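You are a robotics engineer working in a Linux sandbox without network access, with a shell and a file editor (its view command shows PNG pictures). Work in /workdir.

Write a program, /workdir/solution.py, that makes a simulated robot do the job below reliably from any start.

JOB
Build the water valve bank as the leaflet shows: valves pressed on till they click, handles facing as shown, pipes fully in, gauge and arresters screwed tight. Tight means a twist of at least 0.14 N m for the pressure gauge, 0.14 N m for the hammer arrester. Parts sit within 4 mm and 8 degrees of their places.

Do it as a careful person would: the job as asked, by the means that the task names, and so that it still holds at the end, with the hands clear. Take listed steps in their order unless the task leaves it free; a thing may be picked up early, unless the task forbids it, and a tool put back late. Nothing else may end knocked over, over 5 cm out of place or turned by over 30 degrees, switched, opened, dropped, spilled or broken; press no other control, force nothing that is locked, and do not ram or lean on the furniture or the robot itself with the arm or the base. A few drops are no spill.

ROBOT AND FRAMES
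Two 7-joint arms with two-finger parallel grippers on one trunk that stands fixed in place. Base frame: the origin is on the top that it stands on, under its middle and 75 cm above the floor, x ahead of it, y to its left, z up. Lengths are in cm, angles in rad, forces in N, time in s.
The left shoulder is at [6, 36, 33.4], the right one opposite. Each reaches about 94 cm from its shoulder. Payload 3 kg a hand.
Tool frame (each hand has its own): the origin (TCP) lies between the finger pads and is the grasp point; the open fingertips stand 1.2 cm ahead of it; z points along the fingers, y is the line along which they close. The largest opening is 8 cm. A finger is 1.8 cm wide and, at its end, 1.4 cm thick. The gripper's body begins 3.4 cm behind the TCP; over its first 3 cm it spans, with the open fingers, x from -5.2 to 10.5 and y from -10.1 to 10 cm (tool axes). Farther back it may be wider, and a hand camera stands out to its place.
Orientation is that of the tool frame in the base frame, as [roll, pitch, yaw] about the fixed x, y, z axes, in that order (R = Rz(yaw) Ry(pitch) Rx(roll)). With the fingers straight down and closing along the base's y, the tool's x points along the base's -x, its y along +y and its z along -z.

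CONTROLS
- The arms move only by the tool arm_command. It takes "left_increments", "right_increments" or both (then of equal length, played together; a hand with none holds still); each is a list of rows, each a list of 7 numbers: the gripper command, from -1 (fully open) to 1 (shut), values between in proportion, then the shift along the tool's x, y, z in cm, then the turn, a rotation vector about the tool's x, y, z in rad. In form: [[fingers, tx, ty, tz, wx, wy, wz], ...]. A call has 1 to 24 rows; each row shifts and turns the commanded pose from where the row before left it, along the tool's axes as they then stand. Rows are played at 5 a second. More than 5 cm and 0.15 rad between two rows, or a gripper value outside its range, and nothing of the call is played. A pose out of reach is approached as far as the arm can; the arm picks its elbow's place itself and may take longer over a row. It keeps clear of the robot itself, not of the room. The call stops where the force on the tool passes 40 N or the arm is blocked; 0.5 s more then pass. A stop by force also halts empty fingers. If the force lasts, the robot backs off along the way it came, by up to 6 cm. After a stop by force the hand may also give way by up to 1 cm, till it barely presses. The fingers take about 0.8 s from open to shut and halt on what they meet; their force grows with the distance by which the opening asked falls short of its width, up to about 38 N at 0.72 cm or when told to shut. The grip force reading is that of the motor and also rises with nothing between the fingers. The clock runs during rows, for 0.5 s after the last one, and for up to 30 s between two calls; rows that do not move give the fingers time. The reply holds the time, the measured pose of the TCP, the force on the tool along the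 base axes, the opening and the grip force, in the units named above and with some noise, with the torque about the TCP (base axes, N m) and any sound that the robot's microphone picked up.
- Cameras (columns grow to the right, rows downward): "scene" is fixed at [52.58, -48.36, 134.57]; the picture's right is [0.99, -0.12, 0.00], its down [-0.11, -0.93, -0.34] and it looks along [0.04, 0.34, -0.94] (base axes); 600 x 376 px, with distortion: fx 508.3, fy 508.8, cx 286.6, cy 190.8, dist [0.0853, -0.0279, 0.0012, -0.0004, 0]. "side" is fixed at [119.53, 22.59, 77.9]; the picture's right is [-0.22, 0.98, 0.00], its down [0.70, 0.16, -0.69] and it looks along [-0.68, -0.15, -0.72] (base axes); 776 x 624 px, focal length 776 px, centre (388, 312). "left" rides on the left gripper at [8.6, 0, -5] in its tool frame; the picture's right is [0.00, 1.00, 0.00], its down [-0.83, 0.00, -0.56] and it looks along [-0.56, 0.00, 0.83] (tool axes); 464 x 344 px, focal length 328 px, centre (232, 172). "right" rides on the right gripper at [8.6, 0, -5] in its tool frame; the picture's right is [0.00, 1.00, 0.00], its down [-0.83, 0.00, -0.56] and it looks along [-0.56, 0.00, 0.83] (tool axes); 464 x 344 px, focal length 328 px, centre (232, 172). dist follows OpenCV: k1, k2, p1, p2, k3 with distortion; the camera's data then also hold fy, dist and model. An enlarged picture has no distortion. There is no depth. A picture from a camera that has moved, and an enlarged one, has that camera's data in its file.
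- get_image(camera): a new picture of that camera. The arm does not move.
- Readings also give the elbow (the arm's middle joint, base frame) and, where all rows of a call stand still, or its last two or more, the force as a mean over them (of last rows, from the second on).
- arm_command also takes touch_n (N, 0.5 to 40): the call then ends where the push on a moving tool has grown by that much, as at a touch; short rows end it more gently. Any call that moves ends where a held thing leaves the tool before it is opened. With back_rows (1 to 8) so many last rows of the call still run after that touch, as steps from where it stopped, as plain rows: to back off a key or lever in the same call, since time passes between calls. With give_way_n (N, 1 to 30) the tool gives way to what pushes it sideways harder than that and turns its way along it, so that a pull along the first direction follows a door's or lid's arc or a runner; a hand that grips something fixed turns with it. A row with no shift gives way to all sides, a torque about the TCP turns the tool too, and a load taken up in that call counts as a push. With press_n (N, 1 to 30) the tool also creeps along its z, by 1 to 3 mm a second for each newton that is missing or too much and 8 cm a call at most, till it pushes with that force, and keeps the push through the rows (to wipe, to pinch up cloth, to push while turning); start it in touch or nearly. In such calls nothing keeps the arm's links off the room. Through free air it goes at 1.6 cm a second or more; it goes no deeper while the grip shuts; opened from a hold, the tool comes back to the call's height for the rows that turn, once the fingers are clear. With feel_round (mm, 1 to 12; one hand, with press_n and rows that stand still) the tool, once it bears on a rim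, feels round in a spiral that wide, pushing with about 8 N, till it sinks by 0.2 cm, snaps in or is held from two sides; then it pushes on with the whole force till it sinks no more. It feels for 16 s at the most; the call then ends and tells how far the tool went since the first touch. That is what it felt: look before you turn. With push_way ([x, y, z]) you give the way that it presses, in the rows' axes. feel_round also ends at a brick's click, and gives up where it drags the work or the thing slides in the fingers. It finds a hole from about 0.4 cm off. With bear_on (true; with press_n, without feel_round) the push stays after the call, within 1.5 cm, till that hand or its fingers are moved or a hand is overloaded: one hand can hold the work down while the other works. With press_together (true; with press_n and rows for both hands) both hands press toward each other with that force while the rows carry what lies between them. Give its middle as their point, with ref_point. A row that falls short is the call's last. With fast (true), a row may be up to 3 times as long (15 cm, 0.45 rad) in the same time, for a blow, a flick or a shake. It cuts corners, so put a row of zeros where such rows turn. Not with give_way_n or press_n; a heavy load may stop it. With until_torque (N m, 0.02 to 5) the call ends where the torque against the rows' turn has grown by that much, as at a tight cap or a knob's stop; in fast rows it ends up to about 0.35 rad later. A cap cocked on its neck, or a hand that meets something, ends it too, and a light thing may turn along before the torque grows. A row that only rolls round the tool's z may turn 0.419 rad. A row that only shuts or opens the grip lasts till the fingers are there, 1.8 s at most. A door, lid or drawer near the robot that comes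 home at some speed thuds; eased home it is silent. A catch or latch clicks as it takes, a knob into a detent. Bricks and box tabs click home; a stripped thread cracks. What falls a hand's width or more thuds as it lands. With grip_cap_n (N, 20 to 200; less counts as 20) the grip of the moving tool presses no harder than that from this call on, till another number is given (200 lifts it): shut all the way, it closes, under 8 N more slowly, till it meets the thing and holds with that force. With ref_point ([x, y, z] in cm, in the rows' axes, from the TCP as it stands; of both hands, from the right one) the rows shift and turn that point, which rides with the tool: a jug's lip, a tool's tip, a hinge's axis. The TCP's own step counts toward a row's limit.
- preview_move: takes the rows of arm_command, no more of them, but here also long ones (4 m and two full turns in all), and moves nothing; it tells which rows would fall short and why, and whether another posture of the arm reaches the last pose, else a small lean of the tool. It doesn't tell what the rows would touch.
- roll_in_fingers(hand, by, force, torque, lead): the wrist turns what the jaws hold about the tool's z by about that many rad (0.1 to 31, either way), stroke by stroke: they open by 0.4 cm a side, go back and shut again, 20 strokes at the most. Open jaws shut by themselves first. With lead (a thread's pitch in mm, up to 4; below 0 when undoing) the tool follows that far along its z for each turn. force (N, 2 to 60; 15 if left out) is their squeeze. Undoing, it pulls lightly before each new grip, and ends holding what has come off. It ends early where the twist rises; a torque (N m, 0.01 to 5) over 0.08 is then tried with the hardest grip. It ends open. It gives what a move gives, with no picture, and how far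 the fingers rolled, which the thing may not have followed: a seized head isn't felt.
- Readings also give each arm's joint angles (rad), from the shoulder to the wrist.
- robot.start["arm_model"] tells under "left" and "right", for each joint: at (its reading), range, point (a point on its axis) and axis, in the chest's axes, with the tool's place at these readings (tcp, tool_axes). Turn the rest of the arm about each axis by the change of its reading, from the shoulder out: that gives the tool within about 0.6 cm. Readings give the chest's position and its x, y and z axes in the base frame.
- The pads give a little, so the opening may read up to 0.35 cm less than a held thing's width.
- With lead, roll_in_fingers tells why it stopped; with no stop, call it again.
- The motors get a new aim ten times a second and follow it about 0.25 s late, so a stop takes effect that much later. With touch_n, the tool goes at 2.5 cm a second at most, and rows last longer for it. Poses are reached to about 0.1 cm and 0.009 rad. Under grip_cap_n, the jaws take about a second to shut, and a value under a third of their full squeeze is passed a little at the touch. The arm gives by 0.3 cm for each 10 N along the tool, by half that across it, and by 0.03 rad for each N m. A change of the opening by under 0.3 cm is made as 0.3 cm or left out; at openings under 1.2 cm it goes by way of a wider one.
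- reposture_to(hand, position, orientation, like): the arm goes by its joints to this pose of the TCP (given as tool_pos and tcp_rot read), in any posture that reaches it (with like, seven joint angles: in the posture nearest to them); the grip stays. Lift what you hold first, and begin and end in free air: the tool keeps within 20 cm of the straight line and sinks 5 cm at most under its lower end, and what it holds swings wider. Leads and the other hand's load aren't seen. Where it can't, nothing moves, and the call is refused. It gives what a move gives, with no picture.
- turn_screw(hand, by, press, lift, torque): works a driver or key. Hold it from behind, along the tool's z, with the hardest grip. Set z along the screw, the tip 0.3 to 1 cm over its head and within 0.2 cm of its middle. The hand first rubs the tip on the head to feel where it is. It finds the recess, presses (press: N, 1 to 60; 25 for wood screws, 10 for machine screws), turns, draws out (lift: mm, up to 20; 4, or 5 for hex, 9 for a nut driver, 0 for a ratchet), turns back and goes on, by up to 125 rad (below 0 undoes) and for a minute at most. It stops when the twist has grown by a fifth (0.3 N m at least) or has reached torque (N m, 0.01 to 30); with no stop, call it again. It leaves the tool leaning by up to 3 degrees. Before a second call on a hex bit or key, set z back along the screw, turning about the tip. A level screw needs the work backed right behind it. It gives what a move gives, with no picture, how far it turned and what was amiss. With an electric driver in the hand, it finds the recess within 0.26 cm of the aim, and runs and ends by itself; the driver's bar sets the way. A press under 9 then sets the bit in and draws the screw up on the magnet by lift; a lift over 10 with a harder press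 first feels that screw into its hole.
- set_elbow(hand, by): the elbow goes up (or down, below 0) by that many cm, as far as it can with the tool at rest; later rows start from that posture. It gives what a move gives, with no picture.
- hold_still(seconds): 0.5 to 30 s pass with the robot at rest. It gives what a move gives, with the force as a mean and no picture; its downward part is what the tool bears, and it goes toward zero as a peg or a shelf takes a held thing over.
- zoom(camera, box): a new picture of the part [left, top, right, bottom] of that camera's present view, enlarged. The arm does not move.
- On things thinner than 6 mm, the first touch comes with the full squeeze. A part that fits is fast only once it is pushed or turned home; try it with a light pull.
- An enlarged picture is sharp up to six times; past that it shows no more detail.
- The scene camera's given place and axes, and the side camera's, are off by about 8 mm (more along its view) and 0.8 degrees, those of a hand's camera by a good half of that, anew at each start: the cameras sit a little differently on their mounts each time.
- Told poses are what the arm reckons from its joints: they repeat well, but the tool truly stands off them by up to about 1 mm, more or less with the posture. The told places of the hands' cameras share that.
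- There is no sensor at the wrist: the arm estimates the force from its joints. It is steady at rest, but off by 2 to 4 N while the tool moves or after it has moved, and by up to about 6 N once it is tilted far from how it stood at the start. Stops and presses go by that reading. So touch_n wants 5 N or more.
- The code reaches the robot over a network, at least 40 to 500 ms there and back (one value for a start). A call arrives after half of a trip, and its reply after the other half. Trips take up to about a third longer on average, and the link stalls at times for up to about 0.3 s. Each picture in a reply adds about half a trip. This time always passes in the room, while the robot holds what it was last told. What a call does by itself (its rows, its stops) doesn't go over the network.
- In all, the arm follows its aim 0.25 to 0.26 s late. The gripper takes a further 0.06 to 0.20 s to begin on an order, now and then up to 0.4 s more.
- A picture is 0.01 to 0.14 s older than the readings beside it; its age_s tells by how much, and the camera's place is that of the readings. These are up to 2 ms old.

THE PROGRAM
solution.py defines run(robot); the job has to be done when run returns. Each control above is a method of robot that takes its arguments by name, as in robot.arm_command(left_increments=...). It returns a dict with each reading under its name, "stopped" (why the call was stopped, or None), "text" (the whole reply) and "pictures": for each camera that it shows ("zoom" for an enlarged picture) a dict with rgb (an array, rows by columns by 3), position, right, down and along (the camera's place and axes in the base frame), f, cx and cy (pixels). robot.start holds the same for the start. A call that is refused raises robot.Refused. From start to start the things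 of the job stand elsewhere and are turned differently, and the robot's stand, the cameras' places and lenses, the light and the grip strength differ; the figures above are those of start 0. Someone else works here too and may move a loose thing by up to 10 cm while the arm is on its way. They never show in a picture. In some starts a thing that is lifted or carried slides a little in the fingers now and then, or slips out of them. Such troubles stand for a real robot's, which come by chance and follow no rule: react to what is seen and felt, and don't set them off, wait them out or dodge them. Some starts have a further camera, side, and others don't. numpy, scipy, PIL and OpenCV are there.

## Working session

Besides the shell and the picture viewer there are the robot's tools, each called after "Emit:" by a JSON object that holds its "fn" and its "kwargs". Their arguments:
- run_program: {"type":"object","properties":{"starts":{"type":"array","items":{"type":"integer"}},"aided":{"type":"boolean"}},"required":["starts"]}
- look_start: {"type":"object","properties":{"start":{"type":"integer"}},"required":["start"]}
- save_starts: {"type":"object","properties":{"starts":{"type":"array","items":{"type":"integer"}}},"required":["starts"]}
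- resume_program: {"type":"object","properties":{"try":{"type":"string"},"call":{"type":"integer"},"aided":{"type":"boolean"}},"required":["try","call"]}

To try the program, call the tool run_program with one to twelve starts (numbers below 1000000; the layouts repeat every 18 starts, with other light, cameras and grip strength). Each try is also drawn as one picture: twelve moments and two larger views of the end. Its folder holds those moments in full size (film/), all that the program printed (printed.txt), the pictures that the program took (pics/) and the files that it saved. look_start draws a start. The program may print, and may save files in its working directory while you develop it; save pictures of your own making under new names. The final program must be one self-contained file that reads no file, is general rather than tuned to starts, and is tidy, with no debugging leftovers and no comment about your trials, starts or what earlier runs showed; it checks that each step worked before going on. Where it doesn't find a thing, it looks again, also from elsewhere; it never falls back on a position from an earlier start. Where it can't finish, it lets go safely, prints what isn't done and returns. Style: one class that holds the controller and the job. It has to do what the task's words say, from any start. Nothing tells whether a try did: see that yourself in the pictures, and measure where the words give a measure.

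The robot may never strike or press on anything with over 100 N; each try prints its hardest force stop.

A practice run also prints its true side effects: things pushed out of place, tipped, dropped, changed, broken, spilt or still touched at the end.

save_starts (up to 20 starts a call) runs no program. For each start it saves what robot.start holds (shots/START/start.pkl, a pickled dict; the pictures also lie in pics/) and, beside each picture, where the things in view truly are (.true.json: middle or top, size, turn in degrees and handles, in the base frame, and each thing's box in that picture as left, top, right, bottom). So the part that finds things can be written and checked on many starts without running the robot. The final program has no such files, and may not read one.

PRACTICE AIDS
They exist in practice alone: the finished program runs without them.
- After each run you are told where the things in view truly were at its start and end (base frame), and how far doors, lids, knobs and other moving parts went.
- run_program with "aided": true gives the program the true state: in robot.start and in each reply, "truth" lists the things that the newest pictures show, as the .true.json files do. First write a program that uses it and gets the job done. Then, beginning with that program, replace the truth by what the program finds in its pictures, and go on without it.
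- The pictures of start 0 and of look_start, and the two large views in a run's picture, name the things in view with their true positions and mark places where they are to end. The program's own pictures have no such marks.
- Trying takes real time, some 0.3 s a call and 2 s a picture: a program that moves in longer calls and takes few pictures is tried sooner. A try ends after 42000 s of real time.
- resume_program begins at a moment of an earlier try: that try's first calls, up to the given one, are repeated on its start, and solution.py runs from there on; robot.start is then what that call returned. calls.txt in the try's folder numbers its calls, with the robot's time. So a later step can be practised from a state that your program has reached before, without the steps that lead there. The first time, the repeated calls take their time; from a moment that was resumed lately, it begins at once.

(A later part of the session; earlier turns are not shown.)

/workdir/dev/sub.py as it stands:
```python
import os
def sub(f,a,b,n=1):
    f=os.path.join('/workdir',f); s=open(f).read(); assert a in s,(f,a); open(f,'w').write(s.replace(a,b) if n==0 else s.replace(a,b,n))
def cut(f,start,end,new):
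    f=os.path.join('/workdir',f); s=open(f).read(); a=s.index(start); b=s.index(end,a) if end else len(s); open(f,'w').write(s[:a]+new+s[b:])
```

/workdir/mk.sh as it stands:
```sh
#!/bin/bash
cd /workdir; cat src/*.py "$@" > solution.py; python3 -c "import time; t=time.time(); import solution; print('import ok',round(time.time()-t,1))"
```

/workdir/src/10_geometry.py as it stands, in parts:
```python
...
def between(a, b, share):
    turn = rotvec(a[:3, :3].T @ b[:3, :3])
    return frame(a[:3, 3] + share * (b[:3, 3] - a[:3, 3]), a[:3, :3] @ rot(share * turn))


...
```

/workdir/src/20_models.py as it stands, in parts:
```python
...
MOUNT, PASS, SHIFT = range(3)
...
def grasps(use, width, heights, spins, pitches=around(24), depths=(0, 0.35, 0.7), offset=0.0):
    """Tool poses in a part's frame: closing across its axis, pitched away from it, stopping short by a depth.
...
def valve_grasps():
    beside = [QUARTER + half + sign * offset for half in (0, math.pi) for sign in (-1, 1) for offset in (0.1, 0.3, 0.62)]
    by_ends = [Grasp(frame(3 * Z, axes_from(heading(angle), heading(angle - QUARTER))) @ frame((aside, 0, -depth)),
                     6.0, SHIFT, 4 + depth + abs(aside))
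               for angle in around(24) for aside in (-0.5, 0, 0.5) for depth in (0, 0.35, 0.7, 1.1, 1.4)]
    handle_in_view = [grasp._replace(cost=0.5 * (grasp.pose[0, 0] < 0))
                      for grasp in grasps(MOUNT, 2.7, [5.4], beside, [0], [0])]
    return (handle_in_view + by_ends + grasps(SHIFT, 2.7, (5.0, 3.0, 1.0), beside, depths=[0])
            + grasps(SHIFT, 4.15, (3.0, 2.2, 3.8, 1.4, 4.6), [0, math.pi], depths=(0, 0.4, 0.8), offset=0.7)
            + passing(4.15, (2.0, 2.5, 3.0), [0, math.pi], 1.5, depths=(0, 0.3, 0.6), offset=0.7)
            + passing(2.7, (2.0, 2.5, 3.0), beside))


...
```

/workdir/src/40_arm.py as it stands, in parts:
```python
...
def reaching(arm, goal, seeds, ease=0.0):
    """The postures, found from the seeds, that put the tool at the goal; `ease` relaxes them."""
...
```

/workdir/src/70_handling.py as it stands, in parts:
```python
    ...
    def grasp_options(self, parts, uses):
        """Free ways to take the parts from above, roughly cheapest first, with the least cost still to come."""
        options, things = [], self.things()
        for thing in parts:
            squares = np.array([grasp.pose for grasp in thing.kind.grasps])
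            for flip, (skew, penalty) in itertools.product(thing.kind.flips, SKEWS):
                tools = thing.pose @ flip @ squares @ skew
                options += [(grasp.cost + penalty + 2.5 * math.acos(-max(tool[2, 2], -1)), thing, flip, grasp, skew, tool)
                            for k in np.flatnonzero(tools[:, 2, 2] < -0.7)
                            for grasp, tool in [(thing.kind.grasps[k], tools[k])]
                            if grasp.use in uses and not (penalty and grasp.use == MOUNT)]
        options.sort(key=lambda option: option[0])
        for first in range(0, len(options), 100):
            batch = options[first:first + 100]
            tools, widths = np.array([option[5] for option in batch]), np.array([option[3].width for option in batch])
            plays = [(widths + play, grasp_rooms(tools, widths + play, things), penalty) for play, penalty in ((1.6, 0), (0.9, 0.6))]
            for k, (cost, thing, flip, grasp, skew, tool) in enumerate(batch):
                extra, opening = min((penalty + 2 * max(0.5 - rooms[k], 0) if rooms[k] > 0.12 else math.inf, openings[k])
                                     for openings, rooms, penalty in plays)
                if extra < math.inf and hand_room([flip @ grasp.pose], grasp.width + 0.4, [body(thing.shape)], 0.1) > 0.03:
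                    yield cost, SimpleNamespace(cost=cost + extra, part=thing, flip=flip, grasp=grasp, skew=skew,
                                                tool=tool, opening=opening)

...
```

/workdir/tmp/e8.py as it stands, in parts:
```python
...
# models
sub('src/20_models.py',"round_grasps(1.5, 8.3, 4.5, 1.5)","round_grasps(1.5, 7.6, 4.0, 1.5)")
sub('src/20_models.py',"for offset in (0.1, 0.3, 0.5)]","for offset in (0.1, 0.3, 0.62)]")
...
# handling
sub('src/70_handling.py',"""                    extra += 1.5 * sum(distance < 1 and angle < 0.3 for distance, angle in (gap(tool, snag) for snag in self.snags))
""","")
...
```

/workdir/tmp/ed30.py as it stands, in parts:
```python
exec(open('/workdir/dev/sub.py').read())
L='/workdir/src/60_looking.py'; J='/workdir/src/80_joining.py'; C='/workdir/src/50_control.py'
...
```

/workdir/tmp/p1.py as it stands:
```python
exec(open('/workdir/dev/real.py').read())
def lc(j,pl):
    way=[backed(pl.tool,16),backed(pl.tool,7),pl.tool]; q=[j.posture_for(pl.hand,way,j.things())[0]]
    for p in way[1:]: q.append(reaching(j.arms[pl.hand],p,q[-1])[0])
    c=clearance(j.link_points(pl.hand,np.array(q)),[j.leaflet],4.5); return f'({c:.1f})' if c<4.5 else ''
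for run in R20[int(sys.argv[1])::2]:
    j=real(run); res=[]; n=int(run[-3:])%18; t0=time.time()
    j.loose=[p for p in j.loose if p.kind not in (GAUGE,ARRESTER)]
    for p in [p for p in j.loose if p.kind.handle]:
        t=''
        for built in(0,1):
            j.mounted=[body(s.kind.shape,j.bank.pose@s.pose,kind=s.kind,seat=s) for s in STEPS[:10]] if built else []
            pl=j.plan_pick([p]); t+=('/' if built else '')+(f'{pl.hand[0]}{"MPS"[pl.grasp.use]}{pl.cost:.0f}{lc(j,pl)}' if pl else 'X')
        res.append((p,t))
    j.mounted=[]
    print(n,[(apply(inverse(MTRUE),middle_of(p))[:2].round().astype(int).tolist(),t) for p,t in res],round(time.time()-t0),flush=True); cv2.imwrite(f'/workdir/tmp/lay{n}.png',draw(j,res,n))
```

```bash
cd /workdir && python3 - <<'E'
exec(open('/workdir/dev/sub.py').read())
sub('src/20_models.py','''grasps(SHIFT, 2.7, (5.0, 3.0, 1.0), beside, depths=[0])
            + grasps(SHIFT, 4.15, (3.0, 2.2, 3.8, 1.4, 4.6), [0, math.pi], depths=(0, 0.4, 0.8), offset=0.7)''','''grasps(SHIFT, 2.7, (5.0, 2.0, 3.0, 4.0, 1.0), beside)
            + grasps(SHIFT, 4.15, (3.0, 2.2, 3.8, 1.4, 4.6), [0, math.pi], depths=(0, 0.3, 0.6, 0.9), offset=0.7)''')
sub('src/70_handling.py','tools[:, 2, 2] < -0.7)','tools[:, 2, 2] < -0.55)')
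sub('tmp/p1.py',"    for p in way[1:]: q.append(reaching(j.arms[pl.hand],p,q[-1])[0])","    for p in [between(way[0],way[2],s) for s in np.linspace(.1,1,10)]:\n        r=reaching(j.arms[pl.hand],p,q[-1])\n        if not len(r): return '(IK)'\n        q.append(r[0])")
E
./mk.sh dev/log.py; (timeout 560 python3 tmp/p1.py 0 > tmp/p1_0.txt 2>&1 & timeout 560 python3 tmp/p1.py 1 > tmp/p1_1.txt 2>&1; wait); cat tmp/p1_0.txt tmp/p1_1.txt | tr -d "'" | sed 's/, /,/g'
```

```text
import ok 1.3
1 [([-18,-13],rP3/rP3),([-39,-6],lS6/lS6),([-24,14],lP4/lP4),([-32,8],lP4/lP4),([-21,6],lP4/rS6),([-39,7],lS7/lS7),([-31,18],lS6/lS6)] 69
3 [([-7,15],lP3/lP3),([-14,-13],rP3/rP3),([-24,15],lP3(4.3)/lP3(4.3)),([-26,1],rS5/rS5),([-36,-4],lS5/lS5),([-39,8],lS6/lS6),([-28,-11],rP3/rP3)] 38
6 [([-15,12],rS5/rS7),([-32,10],lS6/lS6),([-24,10],lP3/lP3),([-38,-3],lP3/lP3),([-40,8],lS6/lS6),([-30,-1],lS5/lS5),([-23,2],lM0/lS5)] 52
9 [([-10,14],lP4/lP4),([-32,-13],lP4/lP4),([-32,1],lS5/lS5),([-40,-10],lP4/lP4),([-24,14],rP4/rP4),([-16,12],rS6/X),([-35,8],lS5/lS5)] 53
11 [([-22,7],lP5/lP5),([-23,14],lS6/lS6),([-29,-11],rP4/rP4),([-23,-11],rP3/rP3),([-30,12],lP4/lP4),([-33,2],lP4/lP4),([-40,9],lS6/lS6)] 34
14 [([-42,7],lS6/lS6),([-20,-14],rP3/rP3),([-26,14],lS5/lS5),([-29,8],rS5/rS5),([-10,12],lP3/lP3),([-34,-7],lM0/lM0),([-24,-2],rP4/rP4)] 30
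2 [([0,-13],lP5/rS5),([-21,-14],rP3/rP3),([-34,-4],lS4/lS4),([-40,4],lS6/lS6),([-24,16],lP4/lP4),([-36,13],lS6/lS6),([-41,-2],lP4/lP4)] 47
5 [([-38,-9],lP4/lP4),([2,16],rP3/rP4),([-21,-10],rP4/rP4),([-27,17],lP4/lP4),([-29,6],lP4/lP4),([-37,6],lP4/lP4),([-36,13],rP5(IK)/rP5(IK))] 19
7 [([-19,13],lP3/lP3),([-25,16],rS6/rS6),([-23,-12],lP3/lP3),([-30,12],lP4/lP4),([-38,-9],lS6/lS6),([-39,10],lP5/lP5),([-29,-12],lP4/lP4)] 44
10 [([-21,17],rS5/rS5),([-33,7],lP3/lP3),([-21,-2],lS6/rS6),([-39,-13],lS5/lS5),([-27,15],rS6/rS6),([-34,15],lS7/lS7),([-29,-12],lP3/lP3)] 73
13 [([-39,4],lS6/lS6),([-21,10],lS6/lS6),([-11,15],rP3/rP3),([-25,-8],lP5/lP5),([-36,-11],lP4/lP4),([-32,8],lP3/lP3),([-26,9],lM0/lM0)] 34
17 [([-12,19],rS6/rS6),([-1,16],lS5/lS5),([-35,5],lP5/lP5),([-31,-13],lP4/lP4),([-31,16],rS6/rS6),([-24,6],lP4/lS6),([-20,12],lP3/lP3)] 37
```

Emit:
{"fn": "run_program", "kwargs": {"starts": [243,253,240,256,242,246,249,250,244,251,254,247], "aided": true}}

```text
start 243: the program ran to its end; ended at 1552 s after 711 calls; force stops 0; side effects: none; picture: runs/031_start243/film.png
truly, at the start (base frame, cm): blue pipe middle [73.0, 15.4, 5.9], turned 45.0 degrees; blue pipe middle [80.0, 22.5, 5.9], turned 45.0 degrees; blue pipe middle [72.7, 22.8, 5.9], turned 45.0 degrees; blue pipe middle [76.5, 19.0, 5.9], turned 45.0 degrees; red pipe middle [69.1, 19.3, 5.9], turned 45.0 degrees; red pipe middle [76.2, 26.3, 5.9], turned 45.0 degrees; red pipe middle [81.4, 27.8, 5.9], turned 45.0 degrees; blue valve middle [38.1, -26.8, 1.6], turned -56.0 degrees; blue valve middle [31.3, 2.8, 2.0], turned 149.0 degrees; blue valve middle [29.7, -30.3, 1.9], turned -104.0 degrees; blue valve middle [20.1, -13.2, 2.0], turned 116.0 degrees; red valve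 middle [27.8, -16.9, 2.0], turned -116.0 degrees; red valve middle [34.8, 8.9, 2.0], turned 58.0 degrees; red valve middle [23.9, -0.6, 2.0], turned 127.0 degrees; pressure gauge middle [79.2, 38.1, 2.4], turned 86.0 degrees; hammer arrester middle [64.5, 23.5, 5.8], turned 45.0 degrees
truly, at the end (base frame, cm): blue pipe middle [73.0, 15.5, 5.9], turned 45.0 degrees; blue pipe middle [80.1, 22.5, 5.9], turned 45.0 degrees; blue pipe middle [72.8, 22.8, 5.9], turned 45.0 degrees; blue pipe middle [76.6, 19.0, 5.9], turned 45.0 degrees; red pipe middle [69.2, 19.3, 5.9], turned 45.0 degrees; red pipe middle [76.3, 26.4, 5.9], turned 45.0 degrees; red pipe middle [81.5, 27.8, 5.9], turned 45.0 degrees; blue valve middle [49.4, -4.0, 9.5], turned 44.0 degrees; blue valve middle [31.4, 2.9, 2.0], turned 149.0 degrees; blue valve middle [45.5, -7.8, 9.5], turned 44.0 degrees; blue valve middle [53.3, -0.1, 9.5], turned 44.0 degrees; red valve middle [46.8, 6.4, 9.5], turned 45.0 degrees; red valve middle [42.9, 2.6, 9.5], turned 44.0 degrees; red valve middle [39.0, -1.3, 9.5], turned 44.0 degrees; pressure gauge middle [51.8, 12.4, 8.9], turned 160.0 degrees; hammer arrester middle [64.0, 11.5, 11.4], turned 90.0 degrees
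troubles 8 ['298 fetch/pick/check_hold the red valve is not in the left hand as it should be fit 0.01', '392 fetch/hand_over/travel the left arm did not get through (stopped (left hand): the held thing left th', 'note 461 draw_off False']
ValueError: dev abort
cpu 348 {'survey': 92, 'plan_pick': 123}

start 253: the program ran to its end; ended at 2675 s after 1228 calls; force stops 0; side effects: none; picture: runs/031_start253/film.png
truly, at the start (base frame, cm): blue pipe middle [73.0, 15.4, 5.9], turned 45.0 degrees; blue pipe middle [80.0, 22.5, 5.9], turned 45.0 degrees; blue pipe middle [72.7, 22.8, 5.9], turned 45.0 degrees; blue pipe middle [76.5, 19.0, 5.9], turned 45.0 degrees; red pipe middle [69.1, 19.3, 5.9], turned 45.0 degrees; red pipe middle [76.2, 26.3, 5.9], turned 45.0 degrees; red pipe middle [81.4, 27.8, 5.9], turned 45.0 degrees; blue valve middle [28.0, -26.1, 2.1], turned 33.0 degrees; blue valve middle [32.6, -6.0, 2.0], turned -39.0 degrees; blue valve middle [16.9, -3.1, 1.8], turned 101.0 degrees; blue valve middle [18.9, -17.2, 2.0], turned 2.0 degrees; red valve middle [23.4, -12.5, 2.0], turned -38.0 degrees; red valve middle [47.2, -16.4, 1.4], turned -40.0 degrees; red valve middle [24.9, -2.8, 2.0], turned -63.0 degrees; pressure gauge middle [78.3, 33.5, 3.3], turned -165.0 degrees; hammer arrester middle [64.5, 23.5, 5.8], turned 45.0 degrees
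truly, at the end (base frame, cm): blue pipe middle [49.2, -3.5, 15.2], turned -48.0 degrees; blue pipe middle [53.1, 0.4, 15.2], turned -29.0 degrees; blue pipe middle [45.4, -7.4, 15.2], turned 60.0 degrees; blue pipe middle [57.0, 4.4, 15.2], turned -1.0 degrees; red pipe middle [46.5, 7.0, 15.2], turned -112.0 degrees; red pipe middle [42.6, 3.0, 15.2], turned 1.0 degrees; red pipe middle [38.8, -0.9, 15.2], turned 90.0 degrees; blue valve middle [49.7, -4.0, 9.5], turned 45.0 degrees; blue valve middle [57.5, 3.8, 9.5], turned 45.0 degrees; blue valve middle [53.6, -0.1, 9.5], turned 43.0 degrees; blue valve middle [45.8, -7.9, 9.5], turned 44.0 degrees; red valve middle [43.1, 2.5, 9.5], turned 43.0 degrees; red valve middle [39.3, -1.4, 9.5], turned 45.0 degrees; red valve middle [47.0, 6.4, 9.5], turned 45.0 degrees; pressure gauge middle [51.9, 12.4, 8.9], turned -91.0 degrees; hammer arrester middle [57.5, 18.1, 11.4], turned 120.0 degrees
troubles 17 ['463 fetch/pick/check_hold the blue valve is not in the right hand as it should be fit 0.1', '503 fetch/put_down/travel the left arm did not get through (stopped (left hand): the held thing left the', '611 fetch/put_down the right hand did not arrive (stopped in row 3 (right hand): the held thing left the']
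The valve bank is built.
cpu 412 {'survey': 102, 'plan_pick': 85, 'check_hold': 44, 'pick': 44, 'aim': 49, 'set_on': 54}

start 240: the program ran to its end; ended at 2402 s after 1089 calls; force stops 0; side effects: none; picture: runs/031_start240/film.png
truly, at the start (base frame, cm): blue pipe middle [73.0, 15.4, 5.9], turned 45.0 degrees; blue pipe middle [80.0, 22.5, 5.9], turned 45.0 degrees; blue pipe middle [72.7, 22.8, 5.9], turned 45.0 degrees; blue pipe middle [76.5, 19.0, 5.9], turned 45.0 degrees; red pipe middle [69.1, 19.3, 5.9], turned 45.0 degrees; red pipe middle [76.2, 26.3, 5.9], turned 45.0 degrees; red pipe middle [81.4, 27.8, 5.9], turned 45.0 degrees; blue valve middle [31.6, -16.9, 2.0], turned -60.0 degrees; blue valve middle [34.7, -10.2, 3.9], turned 30.0 degrees; blue valve middle [17.3, -17.4, 1.8], turned -144.0 degrees; blue valve middle [26.9, -22.8, 2.0], turned 53.0 degrees; red valve middle [22.4, -9.3, 2.0], turned 40.0 degrees; red valve middle [31.4, 3.4, 2.0], turned 163.0 degrees; red valve middle [27.9, -3.6, 2.0], turned 54.0 degrees; pressure gauge middle [67.9, 36.7, 3.3], turned 174.0 degrees; hammer arrester middle [64.5, 23.5, 5.8], turned 45.0 degrees
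truly, at the end (base frame, cm): blue pipe middle [49.0, -3.5, 15.2], turned 65.0 degrees; blue pipe middle [45.1, -7.4, 15.2], turned 31.0 degrees; blue pipe middle [56.8, 4.4, 15.2], turned -1.0 degrees; blue pipe middle [52.8, 0.4, 15.2], turned -29.0 degrees; red pipe middle [38.5, -1.0, 15.2], turned 92.0 degrees; red pipe middle [46.2, 6.9, 15.2], turned 2.0 degrees; red pipe middle [42.4, 2.9, 15.2], turned 33.0 degrees; blue valve middle [49.5, -4.0, 9.5], turned 45.0 degrees; blue valve middle [45.6, -7.9, 9.5], turned 46.0 degrees; blue valve middle [57.2, 3.8, 9.5], turned 44.0 degrees; blue valve middle [53.3, -0.1, 9.5], turned 44.0 degrees; red valve middle [42.9, 2.4, 9.5], turned 46.0 degrees; red valve middle [46.7, 6.4, 9.5], turned 44.0 degrees; red valve middle [39.0, -1.5, 9.5], turned 44.0 degrees; pressure gauge middle [51.6, 12.4, 8.9], turned 159.0 degrees; hammer arrester middle [63.8, 11.7, 11.4], turned 61.0 degrees
troubles 4 ['85 peer/travel the left arm cannot reach there fit 0.58', 'note 791 draw_off True', 'note 808 draw_off True']
The valve bank is built.
cpu 467 {'survey': 158, 'plan_pick': 89, 'check_hold': 48, 'pick': 52, 'aim': 56, 'set_on': 60}

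start 256: the program ran to its end; ended at 2878 s after 1315 calls; force stops 0; side effects: none; picture: runs/031_start256/film.png
truly, at the start (base frame, cm): blue pipe middle [73.0, 15.4, 5.9], turned 45.0 degrees; blue pipe middle [80.0, 22.5, 5.9], turned 45.0 degrees; blue pipe middle [72.7, 22.8, 5.9], turned 45.0 degrees; blue pipe middle [76.5, 19.0, 5.9], turned 45.0 degrees; red pipe middle [69.1, 19.3, 5.9], turned 45.0 degrees; red pipe middle [76.2, 26.3, 5.9], turned 45.0 degrees; red pipe middle [81.4, 27.8, 5.9], turned 45.0 degrees; blue valve middle [30.1, -28.0, 2.2], turned 48.0 degrees; blue valve middle [34.0, 10.2, 2.0], turned -174.0 degrees; blue valve middle [13.5, -15.4, 1.7], turned -173.0 degrees; blue valve middle [20.9, -10.9, 2.0], turned 16.0 degrees; red valve middle [28.6, -17.5, 2.0], turned -106.0 degrees; red valve middle [27.1, 4.9, 2.0], turned -90.0 degrees; red valve middle [26.8, -7.1, 3.9], turned 39.0 degrees; pressure gauge middle [72.3, 37.6, 3.3], turned -55.0 degrees; hammer arrester middle [64.5, 23.5, 5.8], turned 45.0 degrees
truly, at the end (base frame, cm): blue pipe middle [73.0, 15.4, 5.9], turned 45.0 degrees; blue pipe middle [80.1, 22.5, 5.9], turned 45.0 degrees; blue pipe middle [72.7, 22.8, 5.9], turned 45.0 degrees; blue pipe middle [76.6, 19.0, 5.9], turned 45.0 degrees; red pipe middle [69.2, 19.3, 5.9], turned 45.0 degrees; red pipe middle [76.3, 26.3, 5.9], turned 45.0 degrees; red pipe middle [81.5, 27.7, 5.9], turned 45.0 degrees; blue valve middle [45.6, -7.9, 9.5], turned 45.0 degrees; blue valve middle [49.5, -4.0, 9.8], turned 44.0 degrees; blue valve middle [13.4, -15.5, 1.7], turned -175.0 degrees; blue valve middle [20.1, -8.5, 2.0], turned 60.0 degrees; red valve middle [46.9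, 6.4, 9.5], turned 46.0 degrees; red valve middle [43.0, 2.5, 9.5], turned 43.0 degrees; red valve middle [39.1, -1.4, 9.5], turned 45.0 degrees; pressure gauge middle [51.8, 12.4, 8.9], turned 19.0 degrees; hammer arrester middle [64.0, 11.5, 11.4], turned 90.0 degrees
troubles 13 ['85 peer/travel the left arm cannot reach there fit 0.2', '303 fetch/pick/check_hold the red valve is not in the left hand as it should be fit 0.03', '341 fetch/pick/check_hold the red valve is not in the left hand as it should be fit 0.02']
ValueError: dev abort
cpu 742 {'survey': 265, 'plan_pick': 313, 'glance': 41, 'pick': 57, 'put_down': 54}

start 242: the program ran to its end; ended at 2360 s after 1110 calls; force stops 0; side effects: none; picture: runs/031_start242/film.png
truly, at the start (base frame, cm): blue pipe middle [73.0, 15.4, 5.9], turned 45.0 degrees; blue pipe middle [80.0, 22.5, 5.9], turned 45.0 degrees; blue pipe middle [72.7, 22.8, 5.9], turned 45.0 degrees; blue pipe middle [76.5, 19.0, 5.9], turned 45.0 degrees; red pipe middle [69.2, 19.2, 5.9], turned 45.0 degrees; red pipe middle [76.2, 26.3, 5.9], turned 45.0 degrees; red pipe middle [81.5, 27.7, 5.9], turned 45.0 degrees; blue valve middle [28.2, -26.6, 2.1], turned 51.0 degrees; blue valve middle [33.5, 6.8, 2.0], turned 86.0 degrees; blue valve middle [18.1, -2.8, 2.1], turned 97.0 degrees; blue valve middle [34.5, -15.3, 2.0], turned -148.0 degrees; red valve middle [20.8, -18.8, 2.0], turned 172.0 degrees; red valve middle [42.0, -17.2, 2.0], turned 125.0 degrees; red valve middle [26.8, -7.1, 3.9], turned 39.0 degrees; pressure gauge middle [67.3, 40.9, 3.3], turned -67.0 degrees; hammer arrester middle [64.5, 23.5, 5.8], turned 45.0 degrees
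truly, at the end (base frame, cm): blue pipe middle [73.0, 15.4, 5.9], turned 45.0 degrees; blue pipe middle [80.1, 22.5, 5.9], turned 45.0 degrees; blue pipe middle [72.7, 22.8, 5.9], turned 45.0 degrees; blue pipe middle [76.5, 19.0, 5.9], turned 45.0 degrees; red pipe middle [69.2, 19.2, 5.9], turned 45.0 degrees; red pipe middle [76.3, 26.3, 5.9], turned 45.0 degrees; red pipe middle [81.5, 27.7, 5.9], turned 45.0 degrees; blue valve middle [28.2, -26.6, 2.0], turned 50.0 degrees; blue valve middle [45.6, -7.9, 9.5], turned 45.0 degrees; blue valve middle [20.2, -8.6, 2.0], turned 52.0 degrees; blue valve middle [49.4, -4.0, 9.5], turned 45.0 degrees; red valve middle [46.5, 6.3, 9.6], turned 31.0 degrees; red valve middle [42.9, 2.5, 9.5], turned 45.0 degrees; red valve middle [39.0, -1.4, 9.5], turned 45.0 degrees; pressure gauge middle [51.6, 12.4, 8.9], turned -111.0 degrees; hammer arrester middle [63.8, 11.6, 11.4], turned 60.0 degrees
troubles 4 ['597 fetch no blue valve could be taken fit 0.2', '768 fetch no blue valve could be taken fit 0.19', '939 fetch no blue valve could be taken fit 0.93']
ValueError: dev abort
cpu 555 {'survey': 62, 'plan_pick': 314, 'pick': 61, 'put_down': 61}

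start 246: the program ran to its end; ended at 2030 s after 947 calls; force stops 0; side effects: none; picture: runs/031_start246/film.png
truly, at the start (base frame, cm): blue pipe middle [73.0, 15.4, 5.9], turned 45.0 degrees; blue pipe middle [80.0, 22.5, 5.9], turned 45.0 degrees; blue pipe middle [72.7, 22.8, 5.9], turned 45.0 degrees; blue pipe middle [76.5, 19.0, 5.9], turned 45.0 degrees; red pipe middle [69.1, 19.3, 5.9], turned 45.0 degrees; red pipe middle [76.2, 26.3, 5.9], turned 45.0 degrees; red pipe middle [81.4, 27.8, 5.9], turned 45.0 degrees; blue valve middle [26.7, -15.2, 2.2], turned 39.0 degrees; blue valve middle [32.7, 5.9, 2.0], turned -78.0 degrees; blue valve middle [17.4, -8.1, 2.0], turned -25.0 degrees; blue valve middle [34.7, -25.1, 2.0], turned -75.0 degrees; red valve middle [21.3, -20.5, 2.0], turned -75.0 degrees; red valve middle [42.3, -18.2, 2.0], turned -83.0 degrees; red valve middle [19.0, 1.0, 1.9], turned 130.0 degrees; pressure gauge middle [79.4, 37.0, 2.4], turned 73.0 degrees; hammer arrester middle [64.5, 23.5, 5.8], turned 45.0 degrees
truly, at the end (base frame, cm): blue pipe middle [56.7, 4.8, 15.2], turned -63.0 degrees; blue pipe middle [52.8, 0.8, 15.2], turned -30.0 degrees; blue pipe middle [45.0, -6.9, 15.2], turned 30.0 degrees; blue pipe middle [48.9, -3.0, 15.2], turned 60.0 degrees; red pipe middle [46.2, 7.4, 15.2], turned 89.0 degrees; red pipe middle [42.3, 3.5, 15.2], turned 0.0 degrees; red pipe middle [38.4, -0.5, 15.2], turned 0.0 degrees; blue valve middle [49.3, -3.5, 9.5], turned 44.0 degrees; blue valve middle [53.2, 0.4, 9.5], turned 45.0 degrees; blue valve middle [57.1, 4.3, 9.5], turned 44.0 degrees; blue valve middle [45.5, -7.5, 9.5], turned 43.0 degrees; red valve middle [42.8,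 2.9, 9.5], turned 44.0 degrees; red valve middle [38.9, -1.0, 9.5], turned 44.0 degrees; red valve middle [46.7, 6.8, 9.5], turned 43.0 degrees; pressure gauge middle [51.6, 12.8, 8.9], turned 59.0 degrees; hammer arrester middle [63.7, 12.0, 11.4], turned 90.0 degrees
troubles 1 ['547 fetch no blue valve could be taken fit 0.96']
The valve bank is built.
cpu 339 {'survey': 51, 'plan_pick': 93, 'pick': 49, 'aim': 41, 'set_on': 45}

start 249: the program ran to its end; ended at 2396 s after 1024 calls; force stops 0; side effects: none; picture: runs/031_start249/film.png
truly, at the start (base frame, cm): blue pipe middle [73.0, 15.4, 5.9], turned 45.0 degrees; blue pipe middle [80.0, 22.5, 5.9], turned 45.0 degrees; blue pipe middle [72.7, 22.8, 5.9], turned 45.0 degrees; blue pipe middle [76.5, 19.0, 5.9], turned 45.0 degrees; red pipe middle [69.2, 19.2, 5.9], turned 45.0 degrees; red pipe middle [76.2, 26.3, 5.9], turned 45.0 degrees; red pipe middle [81.5, 27.7, 5.9], turned 45.0 degrees; blue valve middle [31.6, -16.3, 2.0], turned -163.0 degrees; blue valve middle [34.7, -10.2, 3.9], turned 30.0 degrees; blue valve middle [16.8, -12.9, 2.0], turned 170.0 degrees; blue valve middle [32.3, -29.0, 2.0], turned -24.0 degrees; red valve middle [23.5, -7.0, 2.0], turned -54.0 degrees; red valve middle [27.9, 4.3, 2.0], turned 132.0 degrees; red valve middle [20.4, 0.3, 1.8], turned 71.0 degrees; pressure gauge middle [67.2, 39.6, 3.3], turned -131.0 degrees; hammer arrester middle [64.5, 23.5, 5.8], turned 45.0 degrees
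truly, at the end (base frame, cm): blue pipe middle [73.1, 15.5, 5.9], turned 45.0 degrees; blue pipe middle [80.1, 22.5, 5.9], turned 45.0 degrees; blue pipe middle [72.8, 22.8, 5.9], turned 45.0 degrees; blue pipe middle [76.6, 19.0, 5.9], turned 45.0 degrees; red pipe middle [69.2, 19.3, 5.9], turned 45.0 degrees; red pipe middle [76.3, 26.4, 5.9], turned 45.0 degrees; red pipe middle [81.5, 27.8, 5.9], turned 45.0 degrees; blue valve middle [53.3, 0.0, 9.5], turned 46.0 degrees; blue valve middle [45.6, -7.8, 9.5], turned 45.0 degrees; blue valve middle [26.6, -2.5, 3.9], turned -48.0 degrees; blue valve middle [49.4, -3.9, 9.5], turned 45.0 degrees; red valve middle [38.8, -1.5, 9.7], turned 30.0 degrees; red valve middle [42.8, 2.5, 9.5], turned 44.0 degrees; red valve middle [46.7, 6.5, 9.5], turned 45.0 degrees; pressure gauge middle [51.5, 12.5, 8.9], turned -145.0 degrees; hammer arrester middle [63.7, 11.8, 11.4], turned 91.0 degrees
troubles 12 ['85 peer/travel the left arm cannot reach there fit 0.1', '280 fetch/put_down/travel the right arm did not get through (stopped (right hand): the held thing left t', '476 fetch/pick/check_hold the blue valve is not in the right hand as it should be fit 0.03']
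ValueError: dev abort
cpu 543 {'survey': 363, 'plan_pick': 52, 'pick': 43}

start 250: the program ran to its end; ended at 2414 s after 1106 calls; force stops 1, the hardest at 40 N; side effects: none; picture: runs/031_start250/film.png
truly, at the start (base frame, cm): blue pipe middle [73.0, 15.4, 5.9], turned 45.0 degrees; blue pipe middle [80.0, 22.5, 5.9], turned 45.0 degrees; blue pipe middle [72.7, 22.8, 5.9], turned 45.0 degrees; blue pipe middle [76.5, 19.0, 5.9], turned 45.0 degrees; red pipe middle [69.1, 19.3, 5.9], turned 45.0 degrees; red pipe middle [76.2, 26.3, 5.9], turned 45.0 degrees; red pipe middle [81.4, 27.8, 5.9], turned 45.0 degrees; blue valve middle [32.1, -28.3, 2.0], turned -77.0 degrees; blue valve middle [34.7, -10.2, 3.9], turned 30.0 degrees; blue valve middle [19.6, -14.2, 2.0], turned -168.0 degrees; blue valve middle [30.3, -18.6, 2.0], turned -171.0 degrees; red valve middle [18.7, -5.2, 2.0], turned -51.0 degrees; red valve middle [36.5, 9.5, 2.0], turned -66.0 degrees; red valve middle [26.6, -2.1, 2.0], turned 97.0 degrees; pressure gauge middle [73.7, 42.1, 2.4], turned -97.0 degrees; hammer arrester middle [64.5, 23.5, 5.8], turned 45.0 degrees
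truly, at the end (base frame, cm): blue pipe middle [53.2, 0.4, 15.2], turned -7.0 degrees; blue pipe middle [57.1, 4.3, 15.2], turned -63.0 degrees; blue pipe middle [49.2, -3.5, 15.2], turned 60.0 degrees; blue pipe middle [45.4, -7.4, 15.2], turned 58.0 degrees; red pipe middle [46.6, 6.9, 15.2], turned -112.0 degrees; red pipe middle [42.8, 2.8, 15.2], turned 22.0 degrees; red pipe middle [38.8, -0.9, 15.2], turned 1.0 degrees; blue valve middle [57.5, 3.8, 9.5], turned 43.0 degrees; blue valve middle [45.9, -7.9, 9.5], turned 45.0 degrees; blue valve middle [53.6, -0.1, 9.5], turned 44.0 degrees; blue valve middle [49.8, -4.0, 9.5], turned 46.0 degrees; red valve middle [39.3, -1.4, 9.5], turned 46.0 degrees; red valve middle [43.2, 2.4, 9.5], turned 43.0 degrees; red valve middle [47.1, 6.4, 9.5], turned 43.0 degrees; pressure gauge middle [52.0, 12.4, 8.9], turned -23.0 degrees; hammer arrester middle [64.2, 11.5, 11.4], turned 90.0 degrees
troubles 6 ['85 peer/travel the left arm cannot reach there fit 0.23', '250 fetch/hand_over/travel the right arm did not get through (stopped in row 4 (right hand): the held th', '468 fetch/pick/travel the left arm cannot reach there fit 0.94']
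The valve bank is built.
cpu 376 {'follow_bank': 42, 'survey': 100, 'plan_pick': 47, 'pick': 47, 'aim': 47, 'set_on': 52}

start 244: the program ran to its end; ended at 3923 s after 1693 calls; force stops 0; side effects: none; picture: runs/031_start244/film.png
truly, at the start (base frame, cm): blue pipe middle [73.0, 15.4, 5.9], turned 45.0 degrees; blue pipe middle [80.0, 22.5, 5.9], turned 45.0 degrees; blue pipe middle [72.7, 22.8, 5.9], turned 45.0 degrees; blue pipe middle [76.5, 19.0, 5.9], turned 45.0 degrees; red pipe middle [69.2, 19.2, 5.9], turned 45.0 degrees; red pipe middle [76.2, 26.3, 5.9], turned 45.0 degrees; red pipe middle [81.5, 27.7, 5.9], turned 45.0 degrees; blue valve middle [24.0, -12.9, 2.0], turned 14.0 degrees; blue valve middle [25.3, 3.0, 2.0], turned 47.0 degrees; blue valve middle [40.0, -23.7, 1.8], turned -23.0 degrees; blue valve middle [32.2, -30.9, 1.4], turned -47.0 degrees; red valve middle [15.8, -7.9, 2.0], turned 141.0 degrees; red valve middle [36.8, -10.7, 2.1], turned 147.0 degrees; red valve middle [21.7, -2.1, 2.0], turned 83.0 degrees; pressure gauge middle [67.0, 40.8, 3.3], turned 127.0 degrees; hammer arrester middle [64.5, 23.5, 5.8], turned 45.0 degrees
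truly, at the end (base frame, cm): blue pipe middle [56.8, 4.4, 15.2], turned -63.0 degrees; blue pipe middle [49.1, -3.5, 15.2], turned -29.0 degrees; blue pipe middle [24.5, -14.1, 5.9], turned -8.0 degrees; blue pipe middle [45.3, -7.5, 15.2], turned 31.0 degrees; red pipe middle [46.4, 6.9, 15.2], turned -115.0 degrees; red pipe middle [42.5, 3.0, 15.2], turned 1.0 degrees; red pipe middle [38.7, -1.0, 15.2], turned 1.0 degrees; blue valve middle [49.6, -4.0, 9.5], turned 45.0 degrees; blue valve middle [53.4, -0.1, 9.5], turned 43.0 degrees; blue valve middle [45.8, -7.9, 9.5], turned 44.0 degrees; blue valve middle [57.3, 3.9, 9.5], turned 43.0 degrees; red valve middle [43.0, 2.4, 9.5], turned 44.0 degrees; red valve middle [46.9, 6.4, 9.5], turned 45.0 degrees; red valve middle [39.2, -1.5, 9.5], turned 42.0 degrees; pressure gauge middle [51.7, 12.4, 8.9], turned 142.0 degrees; hammer arrester middle [63.9, 11.7, 11.4], turned 61.0 degrees
troubles 7 ['note 943 draw_off True', 'note 960 draw_off True', 'note 976 draw_off True']
ValueError: dev abort
cpu 1050 {'survey': 51, 'plan_pick': 713, 'pick': 62, 'aim': 44, 'set_on': 47, 'put_down': 80}

start 251: the program ran to its end; ended at 3777 s after 1629 calls; force stops 0; side effects: none; picture: runs/031_start251/film.png
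truly, at the start (base frame, cm): blue pipe middle [73.0, 15.4, 5.9], turned 45.0 degrees; blue pipe middle [80.0, 22.5, 5.9], turned 45.0 degrees; blue pipe middle [72.7, 22.8, 5.9], turned 45.0 degrees; blue pipe middle [76.5, 19.0, 5.9], turned 45.0 degrees; red pipe middle [69.1, 19.3, 5.9], turned 45.0 degrees; red pipe middle [76.2, 26.3, 5.9], turned 45.0 degrees; red pipe middle [81.4, 27.8, 5.9], turned 45.0 degrees; blue valve middle [38.8, -25.1, 1.7], turned 3.0 degrees; blue valve middle [29.3, 0.2, 2.0], turned 45.0 degrees; blue valve middle [18.4, -5.1, 2.0], turned 31.0 degrees; blue valve middle [30.0, -8.1, 2.0], turned -125.0 degrees; red valve middle [23.0, -16.7, 2.2], turned -76.0 degrees; red valve middle [40.0, 15.0, 2.0], turned -60.0 degrees; red valve middle [29.6, 10.8, 1.6], turned 95.0 degrees; pressure gauge middle [87.6, 29.8, 2.4], turned -41.0 degrees; hammer arrester middle [64.5, 23.5, 5.8], turned 45.0 degrees
truly, at the end (base frame, cm): blue pipe middle [45.2, -7.4, 15.2], turned -24.0 degrees; blue pipe middle [52.9, 0.4, 15.2], turned -29.0 degrees; blue pipe middle [56.7, 4.4, 15.2], turned 1.0 degrees; blue pipe middle [49.0, -3.4, 15.2], turned 83.0 degrees; red pipe middle [38.5, -0.9, 15.2], turned -111.0 degrees; red pipe middle [46.2, 6.9, 15.2], turned 1.0 degrees; red pipe middle [42.4, 3.0, 15.2], turned 1.0 degrees; blue valve middle [49.5, -3.9, 9.5], turned 45.0 degrees; blue valve middle [45.7, -7.9, 9.5], turned 46.0 degrees; blue valve middle [53.4, 0.0, 9.5], turned 45.0 degrees; blue valve middle [57.2, 3.9, 9.5], turned 45.0 degrees; red valve middle [43.0, 2.5, 9.5], turned 46.0 degrees; red valve middle [39.1, -1.4, 9.5], turned 45.0 degrees; red valve middle [46.8, 6.4, 9.5], turned 45.0 degrees;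 pressure gauge middle [51.6, 12.5, 8.9], turned -62.0 degrees; hammer arrester middle [63.8, 11.8, 11.4], turned 91.0 degrees
troubles 6 ['369 fetch no red valve could be taken fit 0.92', '460 fetch/pick/check_hold the red valve is not in the left hand as it should be fit 0.06', '908 fetch/put_down the left hand did not arrive (stopped in row 1 (left hand): the held thing left the t']
The valve bank is built.
cpu 603 {'survey': 98, 'plan_pick': 220, 'glance': 64, 'check_hold': 42, 'pick': 98, 'put_down': 58, 'set_on': 40}

start 254: the program ran to its end; ended at 1844 s after 954 calls; force stops 0; side effects: none; picture: runs/031_start254/film.png
truly, at the start (base frame, cm): blue pipe middle [73.0, 15.4, 5.9], turned 45.0 degrees; blue pipe middle [80.0, 22.5, 5.9], turned 45.0 degrees; blue pipe middle [72.7, 22.8, 5.9], turned 45.0 degrees; blue pipe middle [76.5, 19.0, 5.9], turned 45.0 degrees; red pipe middle [69.1, 19.3, 5.9], turned 45.0 degrees; red pipe middle [76.2, 26.3, 5.9], turned 45.0 degrees; red pipe middle [81.4, 27.8, 5.9], turned 45.0 degrees; blue valve middle [17.0, -10.3, 2.0], turned 59.0 degrees; blue valve middle [60.6, -3.4, 1.7], turned 1.0 degrees; blue valve middle [29.6, -21.5, 2.0], turned -143.0 degrees; blue valve middle [23.5, -25.6, 1.7], turned -118.0 degrees; red valve middle [20.4, -19.2, 2.0], turned 94.0 degrees; red valve middle [45.5, -18.5, 1.4], turned -39.0 degrees; red valve middle [23.5, -1.2, 2.0], turned -50.0 degrees; pressure gauge middle [75.2, 33.7, 3.3], turned -164.0 degrees; hammer arrester middle [64.5, 23.5, 5.8], turned 45.0 degrees
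truly, at the end (base frame, cm): blue pipe middle [56.8, 4.2, 15.2], turned -64.0 degrees; blue pipe middle [45.2, -7.5, 15.2], turned 31.0 degrees; blue pipe middle [49.1, -3.5, 15.2], turned 0.0 degrees; blue pipe middle [53.0, 0.4, 15.2], turned -30.0 degrees; red pipe middle [42.5, 2.9, 15.2], turned -112.0 degrees; red pipe middle [46.4, 6.8, 15.2], turned 6.0 degrees; red pipe middle [38.6, -1.0, 15.2], turned 1.0 degrees; blue valve middle [57.3, 3.8, 9.5], turned 43.0 degrees; blue valve middle [45.7, -8.0, 9.5], turned 43.0 degrees; blue valve middle [53.4, -0.1, 9.5], turned 43.0 degrees; blue valve middle [49.6, -4.0, 9.5], turned 45.0 degrees; red valve middle [46.9, 6.4, 9.5], turned 44.0 degrees; red valve middle [39.1, -1.5, 9.5], turned 45.0 degrees; red valve middle [43.0, 2.4, 9.5], turned 44.0 degrees; pressure gauge middle [51.8, 12.4, 8.9], turned 180.0 degrees; hammer arrester middle [63.9, 11.6, 11.4], turned 60.0 degrees
troubles 2 ['note 710 draw_off True', 'note 726 draw_off True']
The valve bank is built.
cpu 286 {'survey': 46, 'plan_pick': 49}

start 247: the program ran to its end; ended at 1668 s after 817 calls; force stops 0; side effects: none; picture: runs/031_start247/film.png
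truly, at the start (base frame, cm): blue pipe middle [73.0, 15.4, 5.9], turned 45.0 degrees; blue pipe middle [80.0, 22.5, 5.9], turned 45.0 degrees; blue pipe middle [72.7, 22.8, 5.9], turned 45.0 degrees; blue pipe middle [76.5, 19.0, 5.9], turned 45.0 degrees; red pipe middle [69.1, 19.3, 5.9], turned 45.0 degrees; red pipe middle [76.2, 26.3, 5.9], turned 45.0 degrees; red pipe middle [81.4, 27.8, 5.9], turned 45.0 degrees; blue valve middle [32.8, -28.4, 2.0], turned -179.0 degrees; blue valve middle [31.7, 8.0, 2.0], turned -161.0 degrees; blue valve middle [39.8, -18.6, 2.0], turned -75.0 degrees; blue valve middle [23.9, -11.9, 2.0], turned -20.0 degrees; red valve middle [20.0, -19.1, 2.0], turned 157.0 degrees; red valve middle [29.5, -3.2, 2.0], turned -83.0 degrees; red valve middle [26.8, -7.1, 3.9], turned 39.0 degrees; pressure gauge middle [70.1, 40.8, 3.3], turned 159.0 degrees; hammer arrester middle [64.5, 23.5, 5.8], turned 45.0 degrees
truly, at the end (base frame, cm): blue pipe middle [49.0, -3.5, 15.2], turned -8.0 degrees; blue pipe middle [56.8, 4.3, 15.2], turned 0.0 degrees; blue pipe middle [52.9, 0.3, 15.2], turned -30.0 degrees; blue pipe middle [45.1, -7.4, 15.2], turned 30.0 degrees; red pipe middle [46.3, 6.9, 15.2], turned -115.0 degrees; red pipe middle [42.4, 2.9, 15.2], turned 1.0 degrees; red pipe middle [38.6, -1.0, 15.2], turned 0.0 degrees; blue valve middle [53.4, -0.2, 9.5], turned 45.0 degrees; blue valve middle [49.5, -4.1, 9.5], turned 43.0 degrees; blue valve middle [57.3, 3.7, 9.5], turned 43.0 degrees; blue valve middle [45.6, -8.0, 9.5], turned 44.0 degrees; red valve middle [46.9, 6.3, 9.5], turned 45.0 degrees; red valve middle [43.0, 2.4, 9.5], turned 45.0 degrees; red valve middle [39.1, -1.5, 9.5], turned 46.0 degrees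; pressure gauge middle [51.8, 12.3, 8.9], turned 143.0 degrees; hammer arrester middle [63.9, 11.5, 11.4], turned 90.0 degrees
troubles 1 ['302 fetch/pick/check_hold the red valve is not in the left hand as it should be fit 0.91']
The valve bank is built.
cpu 279 {'survey': 68, 'plan_pick': 46, 'set_on': 42}
```

```bash
cd /workdir; cat > ov.sh <<'E'
#!/bin/bash
# ov.sh RUN...: overview of troubles
cd /workdir; for r in "$@"; do echo "#### $r"; grep -E "!!|leant|DUE|in picture|REFUSED|thud|survey" runs/$r/trace.txt | grep -v "peer/travel the left arm cannot\|survey [0-9]* missing \[\] \[\]" | sed -e 's/^ *//' -e 's/ \. \([0-9]*\) t[0-9]* \([a-z_]*\) .*heard/ \1 \2 heard/' -e 's/^\. \([0-9]*\) t[0-9]* \([a-z_]*\) .*heard: thud.*/\1 thud/' -e 's/; the commanded pose is now the measured one//' -e 's/did not [a-z ]* (stopped.*held thing left the tool)/SLIP/' -e 's/is not in the \([a-z]*\) hand as it should be/NOTHELD \1/' -e "s/'//g" -e 's/, /,/g' -e 's/ fit [0-9.]*$//' -e 's/gg0[^ ]* aa[^ ]* aa[^ ]*//' | cut -c1-${W:-170}; done
E
chmod +x ov.sh; ./ov.sh 031_start243 031_start256 031_start242 031_start249 031_start244
```

```text
#### 031_start243
!! 298 fetch/pick/check_hold the red valve NOTHELD left
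392 thud
!! 392 fetch/hand_over/travel the left arm SLIP
!! note 461 draw_off False
!! 552 fetch/put_down/travel no free way for the left arm
!! 642 fetch no blue valve could be taken
!! 667 fetch no blue valve could be taken
!! 689 fetch no blue valve could be taken
!! 711 fetch no blue valve could be taken
#### 031_start256
!! 303 fetch/pick/check_hold the red valve NOTHELD left
survey 329 missing [blue valve] [(bv,[-41.1,11.3,2.2],0.62)] 30s
!! 341 fetch/pick/check_hold the red valve NOTHELD left
survey 367 missing [blue valve] [(bv,[-41.1,11.3,2.2],0.62)] 29s
!! 379 fetch/pick/check_hold the red valve NOTHELD left
survey 405 missing [blue valve] [(bv,[-41.1,11.3,2.2],0.61)] 28s
!! note 575 draw_off False
!! 735 fetch no blue valve could be taken
!! 927 fetch no blue valve could be taken
!! 1077 fetch/pick/check_hold the blue valve NOTHELD right
!! 1270 fetch no blue valve could be taken
self.survey([seat.kind])
File "solution.py",line 1415,in survey
#### 031_start242
survey 66 missing [] [(gg,[36.5,14.0,3.3],0.74),(rv,[-26.1,9.3,3.9],0.73)] 48s
!! 597 fetch no blue valve could be taken
!! 768 fetch no blue valve could be taken
!! 939 fetch no blue valve could be taken
!! 1110 fetch no blue valve could be taken
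#### 031_start249
survey 111 missing [gauge,blue valve] [(aa,[27.9,3.4,5.7],0.71),(bv,[-37.0,11.0,2.3],0.71),(gg,[35.4,13.0,3.3],0.59),(bv,[-22.7,1.5,3.9],0.68)] 128s
280 thud
!! 280 fetch/put_down/travel the right arm SLIP
survey 307 missing [blue valve] [(bv,[-22.6,1.5,3.9],0.6)] 32s
REFUSED 402 reposture_to left [32.0,-9.0,20.0] it found no way there; nothing moved
inspect 442  rv0.84/0.2/15 rv0.85/0.0/1 rv0.82/0.1/0 DUE
!! 476 fetch/pick/check_hold the blue valve NOTHELD right
survey 547 missing [blue valve] [(bv,[-37.0,11.0,2.3],0.72),(bv,[-22.5,1.4,3.9],0.69)] 74s
!! 744 set_on the blue valve cannot be seated the way it is held
survey 821 missing [] [(bv,[-22.3,12.0,3.9],0.73)] 32s
!! 826 fetch no blue valve could be taken
survey 897 missing [] [(bv,[-22.3,12.0,3.9],0.71)] 39s
!! 902 fetch no blue valve could be taken
survey 973 missing [] [(bv,[-22.3,12.0,3.9],0.74)] 36s
!! 978 fetch no blue valve could be taken
self.survey([seat.kind])
File "solution.py",line 1415,in survey
#### 031_start244
survey 66 missing [] [(gg,[36.1,14.0,3.3],0.73)] 46s
inspect 689  rv0.83/0.0/3 rv0.81/0.0/1 rv0.82/0.2/15 bv0.88/0.0/2 bv0.88/0.1/1 bv0.88/0.1/2 bv0.87/0.0/2 DUE
inspect 930  rv0.85/0.0/3 rv0.85/0.0/1 rv0.84/0.0/0 bv0.88/0.0/2 bv0.91/0.1/17 bv0.89/0.1/3 bv0.88/0.0/2 rp0.88/0.7/0 rp0.93/0.6/0 rp0.81/0.6/0 bp0.83/0.1/0 bp0.87/0.1/0 
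!! note 943 draw_off True
!! note 960 draw_off True
!! note 976 draw_off True
!! 1204 fetch no blue pipe could be taken
!! 1367 fetch no blue pipe could be taken
!! 1530 fetch no blue pipe could be taken
!! 1693 fetch no blue pipe could be taken
```

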